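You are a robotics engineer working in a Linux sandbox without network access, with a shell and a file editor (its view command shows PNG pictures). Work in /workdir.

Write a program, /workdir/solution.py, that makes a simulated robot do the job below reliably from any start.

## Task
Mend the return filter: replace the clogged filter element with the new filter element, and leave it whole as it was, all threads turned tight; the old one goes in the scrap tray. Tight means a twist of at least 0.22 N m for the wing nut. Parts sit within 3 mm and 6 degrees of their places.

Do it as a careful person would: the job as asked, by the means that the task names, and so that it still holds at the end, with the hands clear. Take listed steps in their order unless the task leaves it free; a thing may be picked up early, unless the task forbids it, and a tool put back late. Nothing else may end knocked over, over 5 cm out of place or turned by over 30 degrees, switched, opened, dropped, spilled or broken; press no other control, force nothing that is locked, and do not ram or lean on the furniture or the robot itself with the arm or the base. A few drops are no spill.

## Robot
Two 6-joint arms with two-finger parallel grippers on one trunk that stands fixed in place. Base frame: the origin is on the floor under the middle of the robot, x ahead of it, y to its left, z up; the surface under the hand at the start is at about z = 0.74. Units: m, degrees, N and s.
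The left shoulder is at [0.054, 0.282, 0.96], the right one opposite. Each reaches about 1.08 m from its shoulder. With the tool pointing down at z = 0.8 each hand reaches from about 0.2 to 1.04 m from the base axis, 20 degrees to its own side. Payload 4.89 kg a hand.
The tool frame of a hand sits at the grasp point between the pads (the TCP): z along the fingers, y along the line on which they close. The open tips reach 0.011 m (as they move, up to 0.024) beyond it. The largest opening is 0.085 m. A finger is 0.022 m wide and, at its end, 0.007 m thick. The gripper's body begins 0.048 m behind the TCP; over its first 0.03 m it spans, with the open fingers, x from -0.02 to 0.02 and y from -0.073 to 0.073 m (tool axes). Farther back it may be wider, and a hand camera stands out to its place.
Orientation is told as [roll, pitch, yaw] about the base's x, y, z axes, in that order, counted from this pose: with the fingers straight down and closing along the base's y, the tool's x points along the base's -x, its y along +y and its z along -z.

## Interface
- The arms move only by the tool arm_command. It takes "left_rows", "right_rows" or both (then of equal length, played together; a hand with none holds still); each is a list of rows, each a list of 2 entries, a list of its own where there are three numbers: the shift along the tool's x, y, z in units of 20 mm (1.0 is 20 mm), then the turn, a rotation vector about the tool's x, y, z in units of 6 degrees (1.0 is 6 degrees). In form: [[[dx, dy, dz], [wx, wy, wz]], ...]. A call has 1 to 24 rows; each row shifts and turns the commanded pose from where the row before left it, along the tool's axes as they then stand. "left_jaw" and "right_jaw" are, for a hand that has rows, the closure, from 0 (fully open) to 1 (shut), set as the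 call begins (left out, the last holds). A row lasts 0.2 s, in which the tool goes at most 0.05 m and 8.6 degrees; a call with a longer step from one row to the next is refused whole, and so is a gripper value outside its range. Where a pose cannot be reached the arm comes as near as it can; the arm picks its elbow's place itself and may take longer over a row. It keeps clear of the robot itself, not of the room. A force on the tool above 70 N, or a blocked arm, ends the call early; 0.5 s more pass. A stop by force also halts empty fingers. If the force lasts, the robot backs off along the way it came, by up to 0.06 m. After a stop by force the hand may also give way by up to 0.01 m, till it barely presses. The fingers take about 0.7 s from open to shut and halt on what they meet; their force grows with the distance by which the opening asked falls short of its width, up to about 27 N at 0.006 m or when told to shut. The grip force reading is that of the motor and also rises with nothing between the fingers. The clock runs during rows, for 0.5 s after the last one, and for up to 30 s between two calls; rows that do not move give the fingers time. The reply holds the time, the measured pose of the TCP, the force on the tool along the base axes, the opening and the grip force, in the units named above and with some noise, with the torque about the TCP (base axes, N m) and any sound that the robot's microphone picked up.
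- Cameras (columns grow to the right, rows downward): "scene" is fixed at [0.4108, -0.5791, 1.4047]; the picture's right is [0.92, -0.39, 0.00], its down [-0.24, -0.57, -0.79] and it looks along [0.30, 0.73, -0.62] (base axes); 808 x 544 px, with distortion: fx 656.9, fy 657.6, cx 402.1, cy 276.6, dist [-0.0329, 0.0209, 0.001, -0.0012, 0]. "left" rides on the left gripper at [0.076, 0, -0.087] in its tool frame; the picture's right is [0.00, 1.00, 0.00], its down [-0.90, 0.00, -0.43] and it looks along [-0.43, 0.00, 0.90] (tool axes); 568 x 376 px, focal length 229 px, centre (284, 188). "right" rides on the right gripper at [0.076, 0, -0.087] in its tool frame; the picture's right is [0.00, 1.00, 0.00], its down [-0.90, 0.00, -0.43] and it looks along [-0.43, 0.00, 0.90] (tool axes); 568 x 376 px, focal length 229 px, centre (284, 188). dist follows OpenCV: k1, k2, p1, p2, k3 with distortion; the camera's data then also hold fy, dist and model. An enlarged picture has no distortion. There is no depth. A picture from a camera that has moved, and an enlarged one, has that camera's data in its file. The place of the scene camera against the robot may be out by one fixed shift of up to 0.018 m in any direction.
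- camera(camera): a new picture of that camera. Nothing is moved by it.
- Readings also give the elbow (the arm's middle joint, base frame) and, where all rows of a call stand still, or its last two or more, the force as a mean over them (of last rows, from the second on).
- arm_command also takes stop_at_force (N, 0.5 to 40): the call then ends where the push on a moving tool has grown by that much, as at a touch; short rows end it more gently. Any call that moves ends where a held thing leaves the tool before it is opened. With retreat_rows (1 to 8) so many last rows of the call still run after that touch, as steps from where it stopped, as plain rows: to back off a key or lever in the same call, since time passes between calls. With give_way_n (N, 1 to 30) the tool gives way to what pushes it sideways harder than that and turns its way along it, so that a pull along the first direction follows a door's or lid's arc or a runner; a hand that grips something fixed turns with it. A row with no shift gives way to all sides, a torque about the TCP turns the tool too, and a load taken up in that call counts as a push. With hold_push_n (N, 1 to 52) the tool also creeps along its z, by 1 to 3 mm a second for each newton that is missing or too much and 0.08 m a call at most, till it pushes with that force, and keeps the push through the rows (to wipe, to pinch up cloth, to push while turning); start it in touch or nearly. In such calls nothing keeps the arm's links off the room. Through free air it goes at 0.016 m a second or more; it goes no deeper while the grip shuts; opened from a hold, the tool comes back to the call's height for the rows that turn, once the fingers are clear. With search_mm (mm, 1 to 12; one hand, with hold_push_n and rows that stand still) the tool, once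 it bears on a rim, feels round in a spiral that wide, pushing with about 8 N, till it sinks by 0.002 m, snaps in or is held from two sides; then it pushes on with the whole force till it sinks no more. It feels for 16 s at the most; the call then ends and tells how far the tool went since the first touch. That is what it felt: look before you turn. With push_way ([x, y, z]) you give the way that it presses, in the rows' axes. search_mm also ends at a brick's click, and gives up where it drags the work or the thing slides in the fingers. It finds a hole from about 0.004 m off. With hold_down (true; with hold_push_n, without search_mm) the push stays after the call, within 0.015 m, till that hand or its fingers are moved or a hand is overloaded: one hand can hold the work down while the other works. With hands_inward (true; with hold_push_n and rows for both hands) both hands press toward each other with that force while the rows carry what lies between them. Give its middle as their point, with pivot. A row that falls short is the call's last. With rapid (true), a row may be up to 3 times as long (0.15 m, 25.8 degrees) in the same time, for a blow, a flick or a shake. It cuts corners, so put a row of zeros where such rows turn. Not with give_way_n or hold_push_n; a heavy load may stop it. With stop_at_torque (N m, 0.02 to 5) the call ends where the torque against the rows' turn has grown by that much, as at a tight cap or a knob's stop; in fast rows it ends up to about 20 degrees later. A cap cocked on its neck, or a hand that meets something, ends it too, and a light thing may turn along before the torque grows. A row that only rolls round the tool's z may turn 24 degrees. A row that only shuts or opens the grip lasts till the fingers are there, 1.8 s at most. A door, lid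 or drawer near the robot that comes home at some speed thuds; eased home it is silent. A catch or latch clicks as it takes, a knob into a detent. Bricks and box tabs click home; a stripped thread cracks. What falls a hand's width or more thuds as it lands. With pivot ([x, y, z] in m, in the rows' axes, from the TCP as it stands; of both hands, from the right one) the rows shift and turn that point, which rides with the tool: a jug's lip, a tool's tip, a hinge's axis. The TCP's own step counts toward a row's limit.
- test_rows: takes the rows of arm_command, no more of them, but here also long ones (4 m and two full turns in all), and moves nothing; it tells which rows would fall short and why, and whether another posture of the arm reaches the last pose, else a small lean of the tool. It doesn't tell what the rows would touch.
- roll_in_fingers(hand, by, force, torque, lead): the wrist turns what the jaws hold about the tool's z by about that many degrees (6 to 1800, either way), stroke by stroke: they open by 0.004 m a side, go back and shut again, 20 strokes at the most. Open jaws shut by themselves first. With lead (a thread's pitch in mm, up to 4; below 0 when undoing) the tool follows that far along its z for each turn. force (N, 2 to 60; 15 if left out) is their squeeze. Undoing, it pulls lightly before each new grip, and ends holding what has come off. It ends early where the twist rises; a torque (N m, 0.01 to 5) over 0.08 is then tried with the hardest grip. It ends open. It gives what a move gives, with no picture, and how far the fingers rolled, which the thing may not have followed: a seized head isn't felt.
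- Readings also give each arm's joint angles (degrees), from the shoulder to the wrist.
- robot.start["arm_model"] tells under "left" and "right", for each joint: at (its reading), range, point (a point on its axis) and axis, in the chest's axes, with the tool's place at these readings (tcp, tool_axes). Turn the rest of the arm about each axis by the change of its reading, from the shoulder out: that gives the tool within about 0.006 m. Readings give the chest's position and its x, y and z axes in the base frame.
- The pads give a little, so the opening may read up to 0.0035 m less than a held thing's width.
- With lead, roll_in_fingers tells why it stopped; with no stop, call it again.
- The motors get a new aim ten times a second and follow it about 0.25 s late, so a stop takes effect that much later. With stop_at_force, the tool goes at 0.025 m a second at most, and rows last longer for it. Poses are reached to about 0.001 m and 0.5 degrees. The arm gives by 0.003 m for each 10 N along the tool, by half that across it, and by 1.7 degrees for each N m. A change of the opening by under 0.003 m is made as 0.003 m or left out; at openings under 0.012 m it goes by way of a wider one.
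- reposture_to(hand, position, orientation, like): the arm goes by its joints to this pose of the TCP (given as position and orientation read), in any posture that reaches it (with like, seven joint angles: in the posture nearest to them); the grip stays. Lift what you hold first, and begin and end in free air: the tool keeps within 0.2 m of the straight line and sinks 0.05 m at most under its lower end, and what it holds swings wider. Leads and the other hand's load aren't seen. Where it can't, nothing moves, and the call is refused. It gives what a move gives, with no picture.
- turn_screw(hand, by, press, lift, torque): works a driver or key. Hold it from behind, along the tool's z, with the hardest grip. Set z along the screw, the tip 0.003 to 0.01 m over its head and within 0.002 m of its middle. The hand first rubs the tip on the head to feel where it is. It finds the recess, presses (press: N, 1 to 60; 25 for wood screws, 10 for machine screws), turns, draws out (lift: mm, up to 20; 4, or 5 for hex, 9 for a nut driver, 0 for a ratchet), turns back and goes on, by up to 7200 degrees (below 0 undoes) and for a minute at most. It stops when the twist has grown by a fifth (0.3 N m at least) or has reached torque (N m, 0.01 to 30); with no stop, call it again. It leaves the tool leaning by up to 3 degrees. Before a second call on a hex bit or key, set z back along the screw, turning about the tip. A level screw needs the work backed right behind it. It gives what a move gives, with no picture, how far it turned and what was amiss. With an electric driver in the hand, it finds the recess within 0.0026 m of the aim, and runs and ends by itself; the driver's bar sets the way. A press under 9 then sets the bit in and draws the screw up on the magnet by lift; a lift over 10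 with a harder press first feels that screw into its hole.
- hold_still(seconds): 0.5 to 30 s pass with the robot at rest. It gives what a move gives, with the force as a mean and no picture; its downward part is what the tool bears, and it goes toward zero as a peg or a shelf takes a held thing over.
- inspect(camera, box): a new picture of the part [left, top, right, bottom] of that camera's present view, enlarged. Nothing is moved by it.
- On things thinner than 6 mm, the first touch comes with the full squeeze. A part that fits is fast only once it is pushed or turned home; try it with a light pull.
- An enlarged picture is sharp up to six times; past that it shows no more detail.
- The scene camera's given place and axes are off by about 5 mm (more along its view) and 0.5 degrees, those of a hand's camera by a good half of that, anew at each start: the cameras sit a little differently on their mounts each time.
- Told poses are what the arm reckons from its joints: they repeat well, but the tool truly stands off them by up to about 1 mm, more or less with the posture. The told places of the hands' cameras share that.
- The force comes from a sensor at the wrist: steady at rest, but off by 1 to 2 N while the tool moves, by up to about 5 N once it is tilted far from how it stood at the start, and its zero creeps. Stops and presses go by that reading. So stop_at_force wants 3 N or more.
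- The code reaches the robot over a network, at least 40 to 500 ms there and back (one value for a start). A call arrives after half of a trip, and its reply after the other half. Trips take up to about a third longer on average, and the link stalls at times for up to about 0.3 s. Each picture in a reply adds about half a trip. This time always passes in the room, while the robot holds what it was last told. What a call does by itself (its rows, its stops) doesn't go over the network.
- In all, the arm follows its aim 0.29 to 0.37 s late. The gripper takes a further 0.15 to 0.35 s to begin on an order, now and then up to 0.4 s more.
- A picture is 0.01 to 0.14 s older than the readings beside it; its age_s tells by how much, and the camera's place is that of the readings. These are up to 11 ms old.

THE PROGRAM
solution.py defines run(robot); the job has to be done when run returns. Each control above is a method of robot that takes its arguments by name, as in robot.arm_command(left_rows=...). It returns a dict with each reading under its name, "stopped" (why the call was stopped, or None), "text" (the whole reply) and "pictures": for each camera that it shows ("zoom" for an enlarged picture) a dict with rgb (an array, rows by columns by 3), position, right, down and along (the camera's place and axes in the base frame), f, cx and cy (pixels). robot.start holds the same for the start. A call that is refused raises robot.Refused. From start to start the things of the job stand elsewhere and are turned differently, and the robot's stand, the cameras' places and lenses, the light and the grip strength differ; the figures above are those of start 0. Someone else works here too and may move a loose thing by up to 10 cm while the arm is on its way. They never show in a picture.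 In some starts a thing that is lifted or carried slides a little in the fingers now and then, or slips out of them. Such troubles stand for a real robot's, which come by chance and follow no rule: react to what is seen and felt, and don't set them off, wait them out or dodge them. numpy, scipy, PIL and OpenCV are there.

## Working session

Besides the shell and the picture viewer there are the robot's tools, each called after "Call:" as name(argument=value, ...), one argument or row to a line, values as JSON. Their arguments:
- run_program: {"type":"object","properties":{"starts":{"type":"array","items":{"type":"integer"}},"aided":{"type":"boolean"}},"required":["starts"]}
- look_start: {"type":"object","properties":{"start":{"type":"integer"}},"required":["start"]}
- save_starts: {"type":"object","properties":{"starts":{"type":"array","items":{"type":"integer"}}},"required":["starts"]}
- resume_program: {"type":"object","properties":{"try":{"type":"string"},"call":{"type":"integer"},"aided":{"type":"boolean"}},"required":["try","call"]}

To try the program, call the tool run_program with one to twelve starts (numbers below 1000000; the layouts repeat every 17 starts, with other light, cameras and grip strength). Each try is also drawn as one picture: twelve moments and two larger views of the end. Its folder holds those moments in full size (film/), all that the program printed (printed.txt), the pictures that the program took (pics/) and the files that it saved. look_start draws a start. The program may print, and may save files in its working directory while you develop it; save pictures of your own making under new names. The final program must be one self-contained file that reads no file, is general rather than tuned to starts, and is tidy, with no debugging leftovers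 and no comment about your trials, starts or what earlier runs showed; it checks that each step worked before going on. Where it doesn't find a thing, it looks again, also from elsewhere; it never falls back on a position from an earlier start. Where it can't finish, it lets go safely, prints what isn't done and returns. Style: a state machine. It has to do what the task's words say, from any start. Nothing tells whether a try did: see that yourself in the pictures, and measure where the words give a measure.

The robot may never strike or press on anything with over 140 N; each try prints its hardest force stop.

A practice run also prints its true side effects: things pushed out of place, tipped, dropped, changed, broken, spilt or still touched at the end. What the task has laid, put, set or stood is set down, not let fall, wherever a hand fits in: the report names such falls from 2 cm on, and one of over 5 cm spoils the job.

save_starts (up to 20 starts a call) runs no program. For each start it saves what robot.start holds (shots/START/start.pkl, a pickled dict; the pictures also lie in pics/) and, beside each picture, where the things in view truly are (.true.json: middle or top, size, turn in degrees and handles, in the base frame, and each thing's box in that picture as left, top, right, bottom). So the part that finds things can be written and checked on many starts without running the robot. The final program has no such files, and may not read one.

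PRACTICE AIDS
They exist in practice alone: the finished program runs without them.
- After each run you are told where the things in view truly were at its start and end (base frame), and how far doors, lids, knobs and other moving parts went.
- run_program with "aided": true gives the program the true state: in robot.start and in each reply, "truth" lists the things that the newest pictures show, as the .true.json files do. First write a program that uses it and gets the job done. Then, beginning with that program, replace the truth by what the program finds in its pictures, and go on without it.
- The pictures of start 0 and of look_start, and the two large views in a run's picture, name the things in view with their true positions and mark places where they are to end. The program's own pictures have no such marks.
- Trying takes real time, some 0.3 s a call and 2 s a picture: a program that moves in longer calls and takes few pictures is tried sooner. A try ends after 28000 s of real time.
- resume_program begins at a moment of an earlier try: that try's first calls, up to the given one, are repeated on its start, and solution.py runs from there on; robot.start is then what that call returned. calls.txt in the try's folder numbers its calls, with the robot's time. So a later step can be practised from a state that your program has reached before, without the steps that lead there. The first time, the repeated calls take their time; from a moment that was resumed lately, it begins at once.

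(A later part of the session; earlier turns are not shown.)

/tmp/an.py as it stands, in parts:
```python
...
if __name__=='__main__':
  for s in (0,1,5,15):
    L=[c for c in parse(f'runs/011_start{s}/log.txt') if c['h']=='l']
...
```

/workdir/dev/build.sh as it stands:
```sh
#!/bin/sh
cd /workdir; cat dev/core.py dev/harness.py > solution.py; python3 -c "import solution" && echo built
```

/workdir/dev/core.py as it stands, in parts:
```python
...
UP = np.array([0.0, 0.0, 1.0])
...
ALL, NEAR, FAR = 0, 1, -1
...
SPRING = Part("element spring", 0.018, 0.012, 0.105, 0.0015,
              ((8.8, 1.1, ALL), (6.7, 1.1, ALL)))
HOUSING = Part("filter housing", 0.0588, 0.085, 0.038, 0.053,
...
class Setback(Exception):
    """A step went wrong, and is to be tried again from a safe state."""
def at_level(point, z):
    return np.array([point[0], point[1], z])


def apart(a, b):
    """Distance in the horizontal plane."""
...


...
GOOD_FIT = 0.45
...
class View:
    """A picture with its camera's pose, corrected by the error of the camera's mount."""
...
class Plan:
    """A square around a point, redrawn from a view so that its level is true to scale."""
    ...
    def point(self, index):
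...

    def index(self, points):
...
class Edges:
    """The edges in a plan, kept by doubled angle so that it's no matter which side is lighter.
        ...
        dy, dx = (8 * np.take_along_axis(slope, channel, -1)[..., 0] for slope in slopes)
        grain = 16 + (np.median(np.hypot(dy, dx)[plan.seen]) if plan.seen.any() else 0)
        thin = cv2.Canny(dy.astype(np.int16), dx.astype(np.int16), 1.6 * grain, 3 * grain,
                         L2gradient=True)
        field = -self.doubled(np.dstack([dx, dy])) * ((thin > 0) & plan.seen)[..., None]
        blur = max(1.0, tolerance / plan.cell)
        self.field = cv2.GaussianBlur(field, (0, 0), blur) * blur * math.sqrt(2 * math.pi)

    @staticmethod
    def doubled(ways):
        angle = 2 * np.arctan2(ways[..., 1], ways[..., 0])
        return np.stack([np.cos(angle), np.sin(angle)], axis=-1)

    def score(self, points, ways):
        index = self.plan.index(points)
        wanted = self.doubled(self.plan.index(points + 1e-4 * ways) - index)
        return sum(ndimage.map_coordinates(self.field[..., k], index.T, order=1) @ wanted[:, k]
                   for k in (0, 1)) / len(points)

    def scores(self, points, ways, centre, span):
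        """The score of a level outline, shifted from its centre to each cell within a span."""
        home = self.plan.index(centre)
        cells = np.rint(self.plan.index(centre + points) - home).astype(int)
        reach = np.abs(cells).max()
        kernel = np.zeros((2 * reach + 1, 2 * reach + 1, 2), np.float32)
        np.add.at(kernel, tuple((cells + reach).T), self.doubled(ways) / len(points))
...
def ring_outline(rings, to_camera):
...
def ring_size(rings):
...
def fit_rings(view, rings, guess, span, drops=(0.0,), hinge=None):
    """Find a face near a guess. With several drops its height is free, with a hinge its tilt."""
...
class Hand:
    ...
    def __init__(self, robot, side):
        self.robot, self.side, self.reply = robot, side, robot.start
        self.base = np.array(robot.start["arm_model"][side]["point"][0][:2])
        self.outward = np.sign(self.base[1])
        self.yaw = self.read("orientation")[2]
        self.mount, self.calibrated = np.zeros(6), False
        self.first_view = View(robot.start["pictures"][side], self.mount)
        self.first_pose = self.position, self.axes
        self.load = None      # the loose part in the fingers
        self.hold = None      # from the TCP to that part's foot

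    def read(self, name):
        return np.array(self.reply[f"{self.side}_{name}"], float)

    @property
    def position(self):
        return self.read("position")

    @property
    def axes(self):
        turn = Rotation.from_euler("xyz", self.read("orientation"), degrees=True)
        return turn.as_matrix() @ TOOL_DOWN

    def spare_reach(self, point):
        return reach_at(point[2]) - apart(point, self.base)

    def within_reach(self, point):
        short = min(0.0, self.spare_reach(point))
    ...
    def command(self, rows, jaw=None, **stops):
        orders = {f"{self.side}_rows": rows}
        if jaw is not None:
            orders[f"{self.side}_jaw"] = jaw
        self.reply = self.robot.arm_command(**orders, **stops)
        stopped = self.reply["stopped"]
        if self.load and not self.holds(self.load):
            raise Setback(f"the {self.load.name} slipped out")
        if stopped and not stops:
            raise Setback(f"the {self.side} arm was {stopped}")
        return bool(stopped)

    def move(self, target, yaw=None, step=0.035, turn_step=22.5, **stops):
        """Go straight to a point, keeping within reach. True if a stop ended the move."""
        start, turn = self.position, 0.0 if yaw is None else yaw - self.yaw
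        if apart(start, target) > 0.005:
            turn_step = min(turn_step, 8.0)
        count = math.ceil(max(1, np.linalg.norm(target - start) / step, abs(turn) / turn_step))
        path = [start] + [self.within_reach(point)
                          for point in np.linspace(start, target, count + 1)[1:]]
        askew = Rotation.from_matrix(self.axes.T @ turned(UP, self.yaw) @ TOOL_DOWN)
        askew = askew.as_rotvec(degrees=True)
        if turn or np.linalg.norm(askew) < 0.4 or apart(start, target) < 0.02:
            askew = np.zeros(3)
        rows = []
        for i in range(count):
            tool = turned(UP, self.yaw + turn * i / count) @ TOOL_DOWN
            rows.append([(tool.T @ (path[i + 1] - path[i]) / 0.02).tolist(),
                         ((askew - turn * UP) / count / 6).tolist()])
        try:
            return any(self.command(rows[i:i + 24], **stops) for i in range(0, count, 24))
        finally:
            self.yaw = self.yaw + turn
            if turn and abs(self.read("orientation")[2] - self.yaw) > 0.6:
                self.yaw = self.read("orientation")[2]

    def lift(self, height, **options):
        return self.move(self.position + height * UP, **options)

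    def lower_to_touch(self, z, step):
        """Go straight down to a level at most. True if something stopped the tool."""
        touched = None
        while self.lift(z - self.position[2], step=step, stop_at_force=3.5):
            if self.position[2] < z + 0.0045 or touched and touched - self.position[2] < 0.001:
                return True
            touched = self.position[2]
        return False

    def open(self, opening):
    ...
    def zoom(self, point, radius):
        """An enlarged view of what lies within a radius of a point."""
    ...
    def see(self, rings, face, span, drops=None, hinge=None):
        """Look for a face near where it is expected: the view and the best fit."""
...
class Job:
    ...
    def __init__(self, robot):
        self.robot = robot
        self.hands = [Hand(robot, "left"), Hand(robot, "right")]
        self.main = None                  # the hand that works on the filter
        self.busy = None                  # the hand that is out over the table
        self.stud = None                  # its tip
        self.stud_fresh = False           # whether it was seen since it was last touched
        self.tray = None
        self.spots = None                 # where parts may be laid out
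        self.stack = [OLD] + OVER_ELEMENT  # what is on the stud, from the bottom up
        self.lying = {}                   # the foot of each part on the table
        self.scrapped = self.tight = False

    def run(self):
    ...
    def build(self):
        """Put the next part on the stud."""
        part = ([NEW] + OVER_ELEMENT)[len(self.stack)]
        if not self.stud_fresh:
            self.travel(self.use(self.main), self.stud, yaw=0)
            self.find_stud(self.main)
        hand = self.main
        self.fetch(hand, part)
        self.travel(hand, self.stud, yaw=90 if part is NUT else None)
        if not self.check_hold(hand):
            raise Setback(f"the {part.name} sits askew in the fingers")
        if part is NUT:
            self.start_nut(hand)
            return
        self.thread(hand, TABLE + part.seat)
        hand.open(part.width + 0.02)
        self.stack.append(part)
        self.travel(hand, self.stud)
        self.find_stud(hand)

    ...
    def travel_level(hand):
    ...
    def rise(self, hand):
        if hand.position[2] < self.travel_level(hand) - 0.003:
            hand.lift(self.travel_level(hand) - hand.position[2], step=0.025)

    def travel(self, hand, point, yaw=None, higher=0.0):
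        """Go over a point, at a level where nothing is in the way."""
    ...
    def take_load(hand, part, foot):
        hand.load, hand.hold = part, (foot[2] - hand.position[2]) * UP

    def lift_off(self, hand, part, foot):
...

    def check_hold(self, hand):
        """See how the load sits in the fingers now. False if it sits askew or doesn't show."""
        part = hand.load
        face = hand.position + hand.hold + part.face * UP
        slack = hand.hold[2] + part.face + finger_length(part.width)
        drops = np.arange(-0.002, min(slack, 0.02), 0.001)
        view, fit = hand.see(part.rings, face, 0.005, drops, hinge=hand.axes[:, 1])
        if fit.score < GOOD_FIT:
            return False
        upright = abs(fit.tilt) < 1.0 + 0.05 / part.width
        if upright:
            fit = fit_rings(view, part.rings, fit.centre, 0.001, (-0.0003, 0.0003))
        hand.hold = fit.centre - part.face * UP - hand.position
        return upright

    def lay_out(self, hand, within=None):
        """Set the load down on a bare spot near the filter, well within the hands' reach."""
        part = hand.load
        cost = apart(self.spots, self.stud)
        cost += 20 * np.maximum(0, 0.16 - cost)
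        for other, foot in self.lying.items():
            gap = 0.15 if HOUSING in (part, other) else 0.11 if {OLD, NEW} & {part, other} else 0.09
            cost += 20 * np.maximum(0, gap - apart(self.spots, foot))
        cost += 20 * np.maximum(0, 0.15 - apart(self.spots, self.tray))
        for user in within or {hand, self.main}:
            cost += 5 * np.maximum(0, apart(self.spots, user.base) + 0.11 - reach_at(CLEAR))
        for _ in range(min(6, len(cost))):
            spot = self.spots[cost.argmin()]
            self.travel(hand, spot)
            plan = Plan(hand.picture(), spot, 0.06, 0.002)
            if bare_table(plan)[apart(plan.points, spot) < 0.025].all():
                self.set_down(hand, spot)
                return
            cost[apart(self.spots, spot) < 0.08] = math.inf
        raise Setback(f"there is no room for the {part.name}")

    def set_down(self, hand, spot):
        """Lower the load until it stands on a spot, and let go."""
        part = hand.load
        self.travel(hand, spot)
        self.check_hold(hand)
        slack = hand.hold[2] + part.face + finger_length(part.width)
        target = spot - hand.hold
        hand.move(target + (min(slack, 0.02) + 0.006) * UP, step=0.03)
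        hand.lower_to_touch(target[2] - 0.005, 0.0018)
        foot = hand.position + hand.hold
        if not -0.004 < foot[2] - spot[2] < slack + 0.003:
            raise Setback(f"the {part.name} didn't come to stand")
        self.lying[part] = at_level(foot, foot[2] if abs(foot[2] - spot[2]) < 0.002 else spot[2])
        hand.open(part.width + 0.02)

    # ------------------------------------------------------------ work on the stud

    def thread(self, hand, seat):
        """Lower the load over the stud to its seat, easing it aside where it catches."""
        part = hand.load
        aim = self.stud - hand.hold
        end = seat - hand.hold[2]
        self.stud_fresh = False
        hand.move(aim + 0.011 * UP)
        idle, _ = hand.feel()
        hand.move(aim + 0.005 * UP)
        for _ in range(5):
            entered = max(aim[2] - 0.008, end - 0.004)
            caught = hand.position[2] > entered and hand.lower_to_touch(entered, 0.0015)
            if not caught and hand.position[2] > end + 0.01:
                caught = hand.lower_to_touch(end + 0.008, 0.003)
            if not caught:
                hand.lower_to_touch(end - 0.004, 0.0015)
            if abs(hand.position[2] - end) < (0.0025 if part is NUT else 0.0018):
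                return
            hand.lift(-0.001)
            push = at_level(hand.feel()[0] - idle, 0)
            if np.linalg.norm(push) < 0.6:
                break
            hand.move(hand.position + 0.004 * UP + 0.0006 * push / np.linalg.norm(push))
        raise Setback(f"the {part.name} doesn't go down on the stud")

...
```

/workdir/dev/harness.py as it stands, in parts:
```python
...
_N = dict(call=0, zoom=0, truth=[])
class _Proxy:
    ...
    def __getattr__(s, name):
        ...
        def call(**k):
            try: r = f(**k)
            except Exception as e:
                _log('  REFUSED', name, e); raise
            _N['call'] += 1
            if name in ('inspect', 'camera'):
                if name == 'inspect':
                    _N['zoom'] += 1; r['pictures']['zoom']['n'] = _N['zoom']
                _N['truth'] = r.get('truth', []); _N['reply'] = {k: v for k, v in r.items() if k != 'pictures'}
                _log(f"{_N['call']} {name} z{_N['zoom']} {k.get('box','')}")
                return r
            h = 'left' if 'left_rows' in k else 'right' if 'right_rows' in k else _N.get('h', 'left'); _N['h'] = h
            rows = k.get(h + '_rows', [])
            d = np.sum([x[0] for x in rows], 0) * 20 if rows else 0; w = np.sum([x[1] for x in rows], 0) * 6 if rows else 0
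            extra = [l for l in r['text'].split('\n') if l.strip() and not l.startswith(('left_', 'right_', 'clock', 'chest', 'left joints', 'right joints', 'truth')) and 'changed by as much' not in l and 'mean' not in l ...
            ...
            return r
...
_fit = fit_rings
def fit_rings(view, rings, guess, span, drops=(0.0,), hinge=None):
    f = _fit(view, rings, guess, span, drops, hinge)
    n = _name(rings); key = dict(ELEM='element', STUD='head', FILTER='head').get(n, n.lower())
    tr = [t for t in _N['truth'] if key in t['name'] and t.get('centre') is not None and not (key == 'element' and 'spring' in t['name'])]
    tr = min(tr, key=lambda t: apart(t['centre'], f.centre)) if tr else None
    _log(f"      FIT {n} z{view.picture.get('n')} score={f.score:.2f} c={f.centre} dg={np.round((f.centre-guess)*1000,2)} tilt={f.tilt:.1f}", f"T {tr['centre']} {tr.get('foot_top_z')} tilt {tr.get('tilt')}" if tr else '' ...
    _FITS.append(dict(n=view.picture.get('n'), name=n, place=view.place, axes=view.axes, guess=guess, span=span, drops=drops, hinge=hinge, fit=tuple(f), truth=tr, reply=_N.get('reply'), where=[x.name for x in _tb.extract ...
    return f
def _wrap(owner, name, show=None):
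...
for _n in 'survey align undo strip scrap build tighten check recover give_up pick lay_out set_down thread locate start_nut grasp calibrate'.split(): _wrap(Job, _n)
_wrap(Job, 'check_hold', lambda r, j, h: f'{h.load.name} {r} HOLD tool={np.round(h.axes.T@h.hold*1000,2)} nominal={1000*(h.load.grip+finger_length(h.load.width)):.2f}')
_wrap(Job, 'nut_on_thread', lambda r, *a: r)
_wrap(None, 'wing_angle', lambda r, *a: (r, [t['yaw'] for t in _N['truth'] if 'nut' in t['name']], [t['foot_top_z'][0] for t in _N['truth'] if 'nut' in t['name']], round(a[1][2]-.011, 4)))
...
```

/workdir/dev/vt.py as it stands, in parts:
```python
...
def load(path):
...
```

```bash
cd /workdir && sed -i 's/for s in (0,1,5,15)/for s in (0,1,15)/' /tmp/an.py && python3 /tmp/an.py; grep -n "^[0-9]* t=" runs/011_start5/log.txt | head -20 | cut -c1-200
```

```text
0 103 [0.57 0.61 0.53] [0.58 0.56 0.67] [0.71 0.64 0.76]
1 103 [0.41 0.39 0.48] [0.51 0.46 0.58] [0.61 0.59 0.65]
15 154 [0.65 0.74 0.68] [0.59 0.81 0.75] [0.72 0.89 0.77]
[[-4.000e-01 -1.000e-01 -1.000e-01  1.637e+02]
 [ 1.000e-01  1.300e+00  3.000e-01  2.451e+02]
 [-4.000e-01 -2.000e-01  5.000e-01  6.530e+01]
 [-3.000e-01  1.000e-01  4.000e-01  1.050e+01]
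 [-1.000e-01  2.000e-01  8.000e-01  2.000e+01]
 [-3.000e-01 -8.000e-01 -2.000e-01  5.490e+01]
 [ 5.000e-01 -3.000e-01 -7.000e-01  2.587e+02]
 [ 3.000e-01 -5.000e-01 -2.000e-01  1.100e+00]
 [ 4.000e-01 -1.000e-01 -6.000e-01  1.522e+02]]
[[-1.000e-01  5.000e-01 -2.000e-01  1.642e+02]
 [-2.000e-01  2.000e-01  1.200e+00  2.588e+02]
 [ 0.000e+00  6.000e-01  5.000e-01  7.410e+01]
 [ 2.000e-01 -2.000e-01  4.000e-01  1.860e+01]
 [-2.000e-01 -1.000e-01  2.000e-01  2.000e+01]
 [-2.000e-01 -0.000e+00 -3.000e-01  9.700e+01]
 [-3.000e-01 -5.000e-01 -1.300e+00  3.618e+02]
 [ 4.000e-01 -3.000e-01 -4.000e-01  1.100e+00]
 [ 2.000e-01 -0.000e+00 -2.000e-01  1.416e+02]]
[[ 2.000e-01 -8.000e-01 -6.000e-01  1.363e+02]
 [-2.300e+00 -1.700e+00  2.000e-01  6.154e+02]
 [-5.000e-01 -3.000e-01 -2.000e-01  5.252e+02]
 [-8.000e-01  1.000e-01  1.000e-01  2.204e+02]
 [-7.000e-01  1.000e-01 -1.000e-01  2.100e+00]
 [ 3.000e-01  6.000e-01  8.000e-01  9.880e+01]
 [-0.000e+00 -3.000e-01  1.000e-01  1.990e+01]
 [ 1.000e-01  5.000e-01 -1.000e-01  1.830e+01]
 [-1.000e-01  5.000e-01  4.000e-01  1.610e+02]
 [ 4.000e-01 -2.000e-01 -5.000e-01  2.223e+02]
 [ 1.000e-01  2.000e-01 -3.000e-01  9.100e+00]
 [ 1.100e+00  2.000e-01 -5.000e-01  6.200e+00]
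 [ 8.000e-01  1.000e-01  2.000e-01  1.280e+01]
 [ 8.000e-01  5.000e-01 -3.000e-01  7.170e+01]
 [ 7.000e-01  4.000e-01  5.000e-01  9.000e+00]]
2:1 t=2 l n6 d=[-190.9   35.2  -25.4] w=[0. 0. 0.] p=[0.7192, 0.2199, 1.0999] o=[0.0, 0.1, 0.0] F=[0.0, 1.1, 0.0] Tz=-0.01 op=0.0852 g=0.1  
11:5 t=6 r n5 d=[-142.4    5.4   19. ] w=[0. 0. 0.] p=[0.7206, -0.2198, 1.0995] o=[0.0, 0.1, 0.0] F=[0.1, -0.4, 0.4] Tz=0.0 op=0.0852 g=0.1  
21:9 t=11 l n9 d=[219.2 200.1  49.9] w=[0. 0. 0.] p=[0.5003, 0.42, 1.0501] o=[-0.2, -0.1, 0.0] F=[0.2, 0.6, -0.1] Tz=-0.01 op=0.0852 g=0.0  
23:10 t=13 r n7 d=[-15.3 209.9 101.5] w=[0. 0. 0.] p=[0.7353, -0.0098, 0.9976] o=[-0.2, 0.1, 0.0] F=[-0.1, 0.1, 0.4] Tz=-0.02 op=0.0852 g=0.0  
24:11 t=14 r n1 d=[0. 0. 0.] w=[0. 0. 0.] p=[0.7356, -0.0097, 0.9987] o=[0.0, 0.0, 0.0] F=[0.3, 0.0, 0.4] Tz=0.0 op=0.0852 g=0.0  
28:13 t=15 r n3 d=[ 5.5 -0.9 70.7] w=[0. 0. 0.] p=[0.7303, -0.011, 0.9278] o=[0.0, 0.0, 0.0] F=[0.1, -0.2, 1.2] Tz=-0.01 op=0.0852 g=0.1  
29:14 t=16 r n1 d=[0. 0. 0.] w=[0. 0. 0.] p=[0.7305, -0.011, 0.9278] o=[0.0, 0.0, 0.0] F=[0.3, -0.2, 0.7] Tz=-0.01 op=0.0852 g=0.1  
33:16 t=18 r n1 d=[ 0.3  0.3 -0.2] w=[0. 0. 0.] p=[0.7305, -0.011, 0.9278] o=[0.0, 0.0, 0.0] F=[0.2, 0.1, 0.4] Tz=0.0 op=0.0852 g=0.0  
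34:17 t=19 r n4 d=[0. 0. 0.] w=[  0.   0. -80.] p=[0.7305, -0.011, 0.9279] o=[0.1, 0.0, 80.2] F=[0.5, 0.0, 0.3] Tz=-0.01 op=0.0852 g=0.0  
38:19 t=20 r n1 d=[-1.2 -4.2 -0.1] w=[0. 0. 0.] p=[0.7343, -0.0103, 0.928] o=[0.1, 0.0, 79.9] F=[0.3, 0.2, 0.3] Tz=-0.02 op=0.0852 g=0.1  
39:20 t=22 r n8 d=[0. 0. 0.] w=[  0.   0. 160.] p=[0.7343, -0.0102, 0.9281] o=[-0.1, -0.1, -80.1] F=[0.0, 0.0, 0.6] Tz=-0.02 op=0.0852 g=0.0  
44:22 t=24 r n1 d=[0 0 0] w=[0 0 0] ht_jaw=0.35 p=[0.7344, -0.0102, 0.9282] o=[-0.1, -0.1, -79.8] F=[0.6, 0.0, 0.8] Tz=-0.02 op=0.0552 g=0.0  
47:24 t=26 r n1 d=[0 0 0] w=[0 0 0] ht_jaw=0.35 p=[0.7344, -0.0102, 0.9282] o=[-0.1, -0.1, -79.8] F=[0.4, -0.2, 0.6] Tz=-0.03 op=0.0552 g=0.1  
50:26 t=27 r n1 d=[-0.3  0.3 17.9] w=[0. 0. 0.] p=[0.7343, -0.0102, 0.9099] o=[-0.1, -0.1, -79.8] F=[0.1, 0.0, 1.0] Tz=0.01 op=0.0552 g=0.1  
51:27 t=28 r n3 d=[-0.3  0.4 11.6] w=[0. 0. 0.] _force=6.00 p=[0.7354, -0.0103, 0.8987] o=[-0.1, -0.1, -79.8] F=[0.6, 0.1, 1.3] Tz=0.01 op=0.0552 g=0.1  
52:28 t=29 r n1 d=[-0.  -0.7  0.4] w=[ 0.  0. 10.] p=[0.7338, -0.011, 0.8973] o=[-0.1, -0.1, -90.0] F=[0.8, -0.4, 0.8] Tz=-0.01 op=0.0552 g=0.0  
53:29 t=30 r n1 d=[0 0 0] w=[0 0 0] ht_jaw=1.00 p=[0.7347, -0.0113, 0.8976] o=[0.0, -0.1, -89.9] F=[2.6, -0.3, 0.4] Tz=-0.03 op=0.0168 g=30.8  
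54:30 t=33 r n8 d=[ 0.   0.  -0.6] w=[   0.    0. -180.] p=[0.7347, -0.01, 0.8981] o=[0.1, 0.0, 90.2] F=[2.5, 2.2, 0.2] Tz=-0.04 op=0.0168 g=30.3  
55:31 t=34 r n1 d=[0 0 0] w=[0 0 0] ht_jaw=0.35 p=[0.7341, -0.0109, 0.8987] o=[0.1, 0.0, 90.0] F=[0.5, -0.3, 0.5] Tz=0.01 op=0.0557 g=0.1  
58:33 t=36 r n8 d=[-0.4  0.2 -0.2] w=[  0.   0. 180.] p=[0.7353, -0.0104, 0.8986] o=[-0.1, -0.2, -90.1] F=[0.2, -0.1, 0.3] Tz=-0.02 op=0.0557 g=0.0  
```

```bash
cd /workdir && cat dev/vt.py dev/zp.py dev/mont.py; python3 dev/mont.py 2 0 $(python3 dev/zp.py 011_start15 32 33 34 87)
```

```text
import json, numpy as np, cv2
from PIL import Image
def load(path):
    j = json.load(open(path.replace('.png','.json')))
    p = {k:(np.array(v,float) if isinstance(v,list) else v) for k,v in j.items()}
    p['rgb'] = np.array(Image.open(path).convert('RGB')); return p
def rectify(p, c, z, half, n=600):
    g = np.linspace(-half, half, n)
    X, Y = np.meshgrid(c[0]+g, c[1]+g, indexing='ij')
    d = np.stack([X,Y,np.full_like(X,z)],-1)-p['position']
    w = d@p['along']
    u = p['cx']+p['f']*(d@p['right'])/w-0.5; v = p['cy']+p['f']*(d@p['down'])/w-0.5
    return cv2.remap(p['rgb'], u.astype('f4'), v.astype('f4'), cv2.INTER_CUBIC)
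import sys,glob
z=sorted(glob.glob(f'/workdir/runs/{sys.argv[1]}/pics/*zoom.png'),key=lambda f:int(f.split('/')[-1].split('_')[0]))
print(' '.join(z[int(n)-1] for n in sys.argv[2:]))
import sys
from PIL import Image, ImageDraw
def mont(files, out, cols=2, w=None):
    ims = [Image.open(f).convert('RGB') for f in files]
    if w: ims = [im.resize((w, int(im.height*w/im.width)), Image.LANCZOS) for im in ims]
    W = max(i.width for i in ims); H = max(i.height for i in ims)
    M = Image.new('RGB', (W*cols, H*((len(ims)+cols-1)//cols)))
    for k,(im,f) in enumerate(zip(ims,files)):
        ImageDraw.Draw(im).text((3,3), '/'.join(f.split('/')[-3::2]), fill=(255,0,255))
        M.paste(im, ((k%cols)*W, (k//cols)*H))
    M.save(out)
if __name__ == '__main__':
    mont(sys.argv[3:], '/tmp/m.png', int(sys.argv[1]), int(sys.argv[2]) or None)
```

View /tmp/m.png

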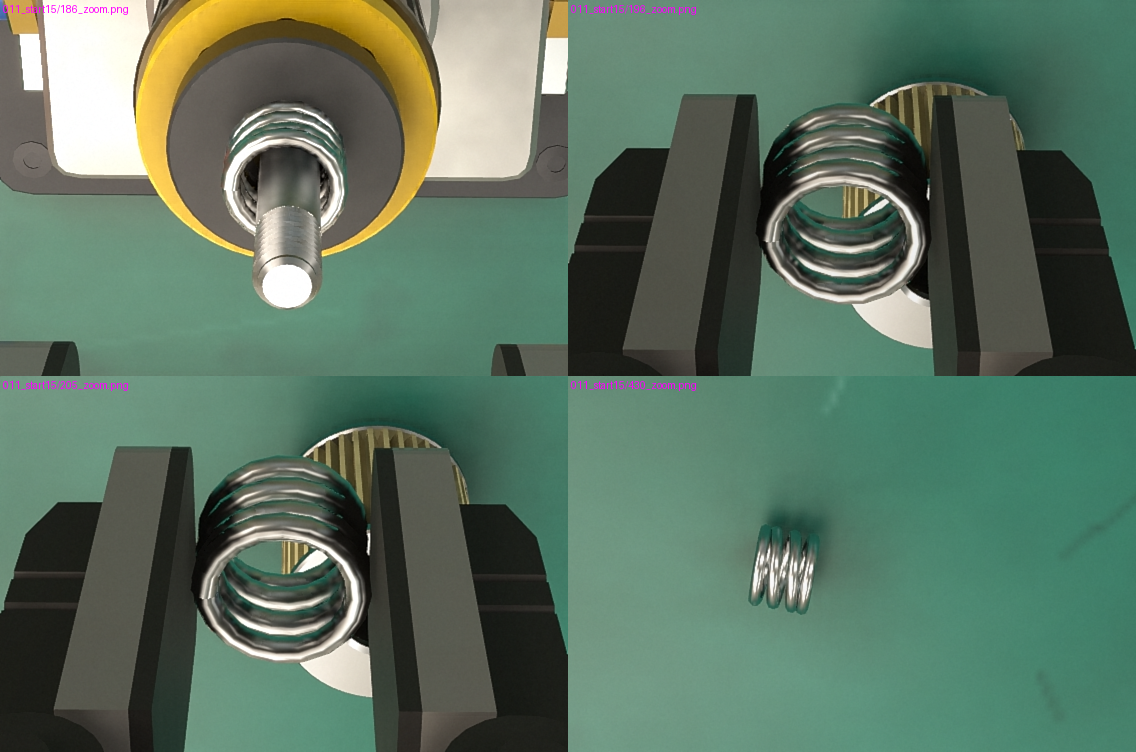

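```bash
cd /workdir && cat > /tmp/sp.py <<'EOF'
import sys,pickle,glob,numpy as np,cv2
sys.path.insert(0,'/workdir/dev'); import core,vt
from core import *
np.set_printoptions(precision=2,suppress=True)
def zooms(run): return sorted(glob.glob(f'/workdir/runs/{run}/pics/*zoom.png'),key=lambda f:int(f.split('/')[-1].split('_')[0]))
def views(run,name):
    z=zooms(run); seen=set()
    for f in pickle.load(open(f'/workdir/runs/{run}/fits.pkl','rb')):
        if f['name']==name and f['n'] not in seen:
            seen.add(f['n'])
            v=View(vt.load(z[f['n']-1]),np.zeros(6)); v.place,v.axes=f['place'],f['axes']; yield f,v
def helix(phase,turns,hand,R=7.8,top=1.1,bot=10.9,n=400):
    t=np.linspace(0,turns,n); a=phase+hand*2*np.pi*t
    return np.column_stack([R*np.cos(a),R*np.sin(a),-(top+(bot-top)*t/turns)])/1000
if __name__=='__main__':
    ims=[]
    for f,v in views('011_start15','SPRING'):
        if f['n'] not in (32,33): continue
        c=np.array([0.8858,0.0877,0.857]) if f['n']==32 else np.array([0.7594,0.2893,0.9150])
        pl=Plan(v,c-0.0011*UP,0.022,0.00008)
        im=pl.rgb.clip(0,255).astype('u1').copy()
        for r,d in ((8.9,1.1),(6.7,1.1),(8.9,10.9)):
            P,_=ring_outline(((r,d,ALL),),UP)
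            for q in pl.index(c+P)[::3]: cv2.circle(im,(int(q[1]),int(q[0])),1,(255,0,0),-1)
        ims.append(im)
    cv2.imwrite('/tmp/m.png',np.hstack(ims)[...,::-1])
EOF
python3 /tmp/sp.py
```

```text
(no output)
```

View /tmp/m.png

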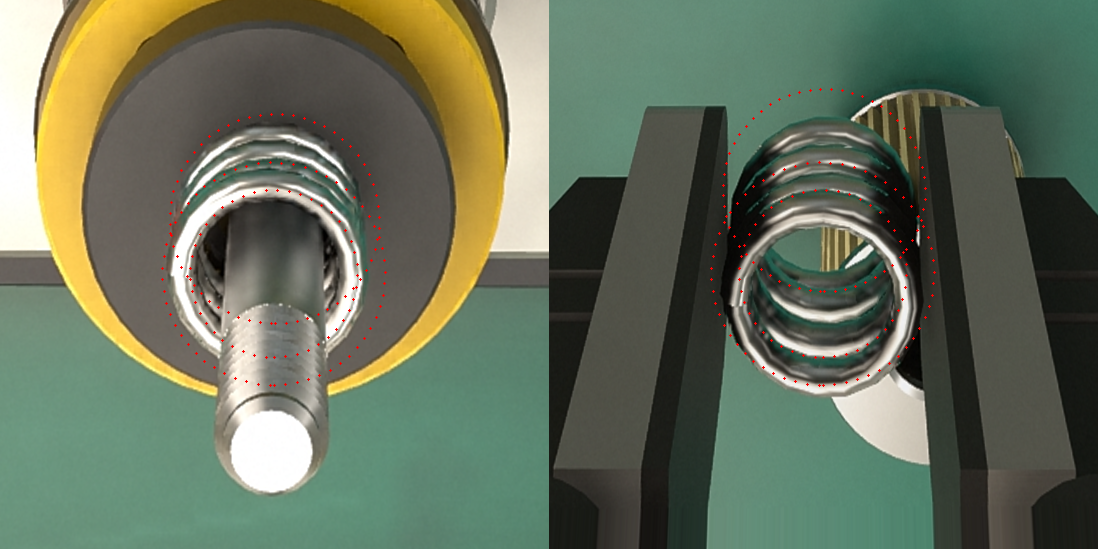

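```bash
cd /workdir && cat > /tmp/sp2.py <<'EOF'
import sys; sys.path.insert(0,'/tmp')
from sp import *
def coil(phase,hand,turns,R,a,top,bot,tocam):
    t=np.linspace(0,turns,int(100*turns)); ang=phase+hand*2*np.pi*t
    out=np.column_stack([np.cos(ang),np.sin(ang),0*ang]); z=-(top+(bot-top)*t/turns)[:,None]*UP
    P=[];W=[]
    for r,m in ((R+a,(t<1)|(out@tocam>0.3*np.linalg.norm(tocam[:2]))),(R-a,t<1)):
        P.append((r*out+z)[m]/1000);W.append(np.cross(UP,out)[m])
    return np.concatenate(P),np.concatenate(W)
ims=[]
for f,v in views('011_start15','SPRING'):
    if f['n'] not in (32,33,34): continue
    c=np.array([0.8858,0.0877,0.857]) if f['n']==32 else np.array(f['reply']['left_position'])+[-.0006,-.0006,-0.0253+.012]
    pl=Plan(v,c,0.022); e=Edges(pl,0.00015); best=[]
    for hand in (1,-1):
      for turns in (3.5,4,4.5):
        for R,a in ((6.85,.8),(6.9,.9),(7.0,.8)):
          for ph in range(0,360,30):
            P,W=coil(np.radians(ph),hand,turns,R,a,a,12-a,v.place-c); s=e.scores(P,W,c,0.003)
            best.append((round(float(s.max()),2),hand,turns,R,a,ph,tuple(((pl.point(np.unravel_index(s.argmax(),s.shape))-c)*1000).round(2))))
    best.sort(reverse=True); print(f['n'],*best[:5],sep='\n')
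    _,hand,turns,R,a,ph,d=best[0]
    P,W=coil(np.radians(ph),hand,turns,R,a,a,12-a,v.place-c)
    pl=Plan(v,c,0.018,0.00008); im=pl.rgb.clip(0,255).astype('u1').copy()
    for q in pl.index(c+np.array(d)/1000+P)[::2]: cv2.circle(im,(int(q[1]),int(q[0])),1,(255,0,0),-1)
    ims.append(im)
    for rings in (((7.65,2,ALL),(6.05,2,ALL)),((7.65,2,FAR),(6.05,2,ALL),(7.65,10,NEAR))):
        ft=fit_rings(v,rings,c,0.004); print('   rings',ft.score,(ft.centre-c)*1000)
cv2.imwrite('/tmp/m.png',np.hstack(ims)[...,::-1])
EOF
python3 /tmp/sp2.py | sed 's/np.float64//g'
```

```text
32
(0.7, 1, 4.5, 7.0, 0.8, 330, ((0.25), (-0.51), (0.0)))
(0.7, 1, 4.5, 6.85, 0.8, 60, ((0.0), (-0.51), (0.0)))
(0.7, 1, 4, 6.85, 0.8, 30, ((0.13), (-0.51), (0.0)))
(0.69, 1, 4.5, 7.0, 0.8, 180, ((-0.25), (-0.38), (0.0)))
(0.69, 1, 4.5, 7.0, 0.8, 30, ((0.13), (-0.51), (0.0)))
   rings 0.5698461566820896 [ 0.2  -0.52  0.  ]
   rings 0.5827389887858122 [ 0.22 -0.41  0.  ]Traceback (most recent call last):
  File "/tmp/sp2.py", line 13, in <module>
    c=np.array([0.8858,0.0877,0.857]) if f['n']==32 else np.array(f['reply']['left_position'])+[-.0006,-.0006,-0.0253+.012]
                                                                  ~~~~~~~~~~^^^^^^^^^^^^^^^^^
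KeyError: 'left_position'
```

View /tmp/m.png

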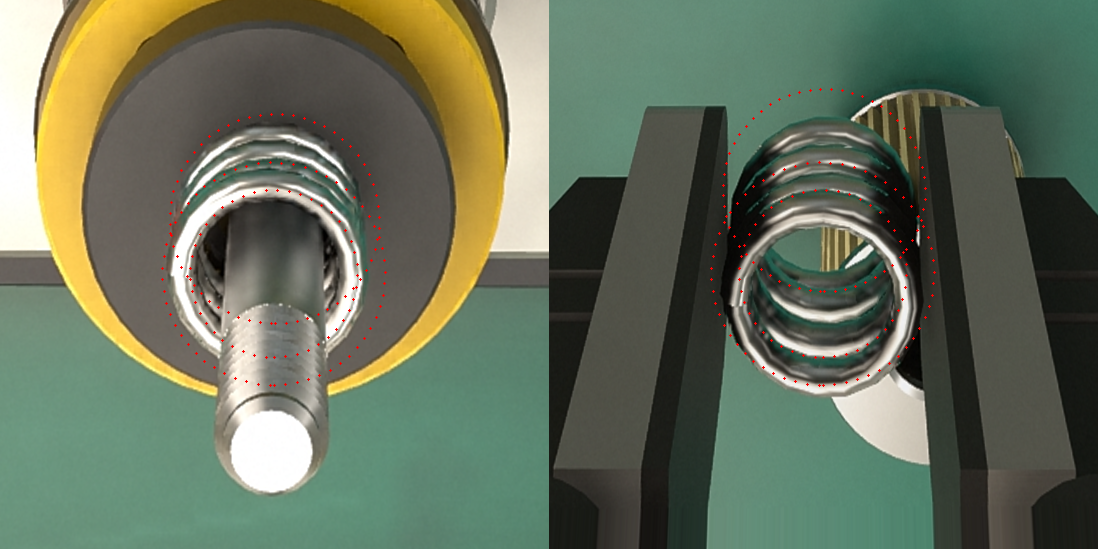

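```bash
cd /workdir && sed -i "s/np.array(f\['reply'\]\['left_position'\])/np.array({33:[0.76,0.2897,0.9284],34:[0.7602,0.2895,0.9317]}[f['n']])/" /tmp/sp2.py && python3 /tmp/sp2.py | sed 's/np.float64//g'
```

```text
32
(0.7, 1, 4.5, 7.0, 0.8, 330, ((0.25), (-0.51), (0.0)))
(0.7, 1, 4.5, 6.85, 0.8, 60, ((0.0), (-0.51), (0.0)))
(0.7, 1, 4, 6.85, 0.8, 30, ((0.13), (-0.51), (0.0)))
(0.69, 1, 4.5, 7.0, 0.8, 180, ((-0.25), (-0.38), (0.0)))
(0.69, 1, 4.5, 7.0, 0.8, 30, ((0.13), (-0.51), (0.0)))
   rings 0.5698461566820896 [ 0.2  -0.52  0.  ]
   rings 0.5827389887858122 [ 0.22 -0.41  0.  ]
33
(0.77, -1, 3.5, 7.0, 0.8, 120, ((2.28), (-0.18), (0.0)))
(0.77, -1, 3.5, 6.85, 0.8, 30, ((1.73), (-0.27), (0.0)))
(0.76, -1, 4, 6.85, 0.8, 90, ((1.82), (-0.36), (0.0)))
(0.76, -1, 3.5, 6.9, 0.9, 330, ((1.55), (-0.18), (0.0)))
(0.76, -1, 3.5, 6.9, 0.9, 300, ((1.37), (-0.18), (0.0)))
   rings 0.7693950061218597 [ 1.69 -0.37  0.  ]
   rings 0.8134366530381663 [ 1.78 -0.35  0.  ]
34
(0.82, -1, 3.5, 7.0, 0.8, 120, ((2.3), (-0.27), (0.0)))
(0.8, -1, 3.5, 7.0, 0.8, 90, ((2.13), (-0.27), (0.0)))
(0.8, -1, 3.5, 7.0, 0.8, 60, ((1.95), (-0.18), (0.0)))
(0.8, -1, 3.5, 6.85, 0.8, 30, ((1.68), (-0.35), (0.0)))
(0.79, 1, 3.5, 7.0, 0.8, 30, ((1.51), (0.27), (0.0)))
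   rings 0.8065361242334008 [ 1.63 -0.5   0.  ]
   rings 0.8245588571028354 [ 1.76 -0.49  0.  ]
```

View /tmp/m.png

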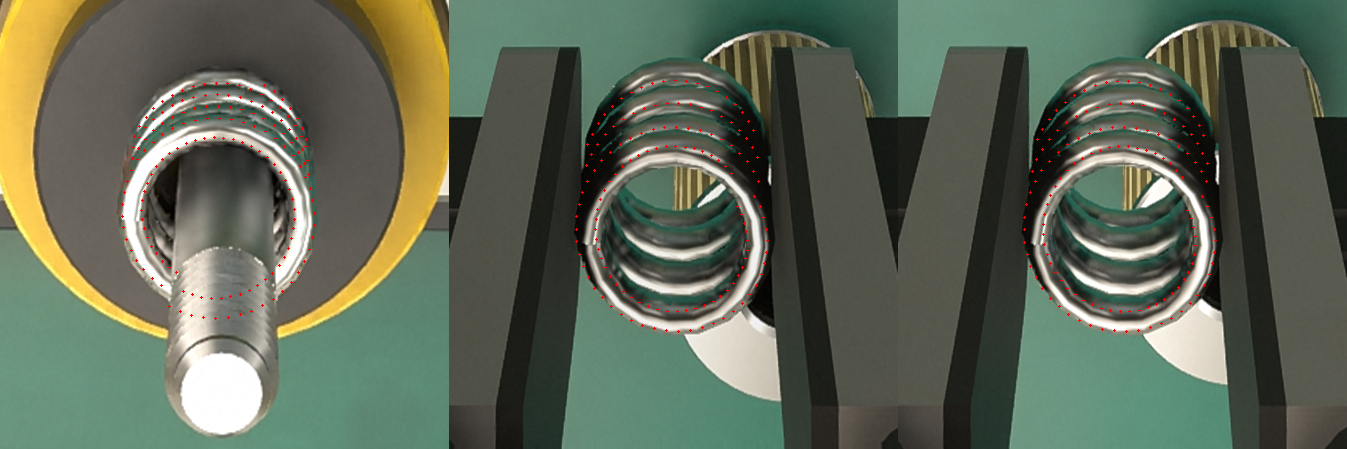

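```bash
cd /workdir && python3 - <<'EOF'
s=open('dev/core.py').read()
def rep(a,b,n=1):
    global s
    assert s.count(a)==n,(s.count(a),a)
    s=s.replace(a,b)
rep("((8.8, 1.1, ALL), (6.7, 1.1, ALL)))","((7.7, 1.5, ALL), (6.1, 1.5, ALL), (7.6, 10.5, NEAR)))")
rep("""        self.load = None      # the loose part in the fingers
        self.hold = None      # from the TCP to that part's foot
""","""        self.aim = self.position  # where the arm would stand but for its play
        self.load = None          # the loose part in the fingers
        self.held = None          # that part's foot in the tool's frame
""")
rep("""    def spare_reach(self, point):""","""    @property
    def hold(self):
        \"\"\"From the TCP to the load's foot.\"\"\"
        return self.axes @ self.held

    def spare_reach(self, point):""")
rep("""        stopped = self.reply["stopped"]
""","""        stopped = self.reply["stopped"]
        if stopped:
            self.aim = self.position
""")
rep("start, turn = self.position, 0.0 if yaw","start, turn = self.aim, 0.0 if yaw")
rep("""        try:
            return any(self.command(rows[i:i + 24], **stops) for i in range(0, count, 24))
        finally:
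""","""        try:
            self.aim = path[-1]
            return any(self.command(rows[i:i + 24], **stops) for i in range(0, count, 24))
        finally:
            miss = self.position - self.aim
            trust = 0.25 + 2 * np.linalg.norm(path[-1] - start) + 1e5 * miss @ miss
            self.aim = self.aim + min(1.0, trust) * miss
""")
rep("return self.move(self.position + height * UP, **options)","return self.move(self.aim + height * UP, **options)")
rep("""        touched = None
        while self.lift(z - self.position[2], step=step, stop_at_force=3.5):
            if self.position[2] < z + 0.0045 or touched and touched - self.position[2] < 0.001:
""","""        touched = math.inf
        while self.lift(z - self.aim[2], step=step, stop_at_force=3.5):
            if self.position[2] < z + 0.0062 or touched - self.position[2] < 0.001:
""")
rep("hand.lift(self.travel_level(hand) - hand.position[2], step=0.025)","hand.lift(self.travel_level(hand) - hand.aim[2], step=0.025)")
rep("""        hand.load, hand.hold = part, (foot[2] - hand.position[2]) * UP
""","""        \"\"\"Note how a gripped part sits in the fingers while it still stands where it stood.\"\"\"
        _, fit = hand.see(part.rings, at_level(hand.position, foot[2] + part.face), 0.003)
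        foot = at_level(fit.centre if fit.score > GOOD_FIT else hand.position, foot[2])
        hand.load, hand.held = part, hand.axes.T @ (foot - hand.position)
""")
a=s.index("    def check_hold(self, hand):"); b=s.index("    def lay_out(self")
s=s[:a]+'''    @staticmethod
    def check_hold(hand):
        """Whether the load still sits in the fingers as it was taken."""
        part = hand.load
        face = hand.position + hand.hold + part.face * UP
        view = hand.zoom(face - 0.004 * UP, ring_size(part.rings) + 0.012)
        fit = fit_rings(view, part.rings, face, 0.002)
        return fit.score > GOOD_FIT and apart(fit.centre, face) < 0.0007

'''+s[b:]
rep("""            self.travel(hand, spot)
            plan = Plan""","""            self.travel(hand, spot - 0.6 * part.width * hand.axes[:, 0])
            plan = Plan""")
a=s.index("    def set_down(self"); b=s.index("    # ------------------------------------------------------------ work on the stud")
s=s[:a]+'''    def set_down(self, hand, spot):
        """Lower the load until it stands on a spot, and let go."""
        part = hand.load
        slack = 0.002 if self.check_hold(hand) else part.face - part.grip + 0.004
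        target = spot - hand.hold
        hand.move(target + (slack + 0.006) * UP, step=0.03)
        hand.lower_to_touch(target[2] - 0.005, 0.0018)
        foot = hand.position + hand.hold
        if not -0.004 < foot[2] - spot[2] < slack + 0.003:
            raise Setback(f"the {part.name} didn't come to stand")
        self.lying[part] = at_level(foot, spot[2])
        hand.open(part.width + 0.02)

'''+s[b:]
rep("""            raise Setback(f"the {part.name} sits askew in the fingers")""","""            raise Setback(f"the {part.name} has shifted in the fingers")""")
rep("hand.move(hand.position + 0.004 * UP + 0.0006","hand.move(hand.aim + 0.004 * UP + 0.0006")
rep("        self.scrapped = self.tight = False\n","        self.old_foot = None\n        self.scrapped = self.tight = False\n")
open('dev/core.py','w').write(s)
h=open('dev/harness.py').read()
a=h.index("_wrap(Job, 'check_hold'"); b=h.index("_wrap(Job, 'nut_on_thread'")
h=h[:a]+'''def _hold(r, h):
    part = h.load; face = h.position + h.hold + part.face * UP
    f = _fit(_N['view'], part.rings, face, 0.006, np.arange(-0.003, 0.02, 0.001), h.axes[:, 1])
    return f'{part.name} {r} HOLD tool={np.round(h.held*1000,2)} free: score {f.score:.2f} d={np.round(h.axes.T@(f.centre-face)*1000,2)} tilt={f.tilt:.1f}'
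_wrap(Job, 'check_hold', _hold)
'''+h[b:]
h=h.replace("    f = _fit(view, rings, guess, span, drops, hinge)\n","    f = _fit(view, rings, guess, span, drops, hinge); _N['view'] = view\n")
h=h.replace("reply=_N.get('reply'), ","pose=_N.get('pose'), ")
h=h.replace("            rows = k.get(h + '_rows', [])\n","            rows = k.get(h + '_rows', []); _N['pose'] = (h, r[h+'_position'], r[h+'_orientation'])\n")
open('dev/harness.py','w').write(h)
EOF
sh dev/build.sh
```

```text
built
```

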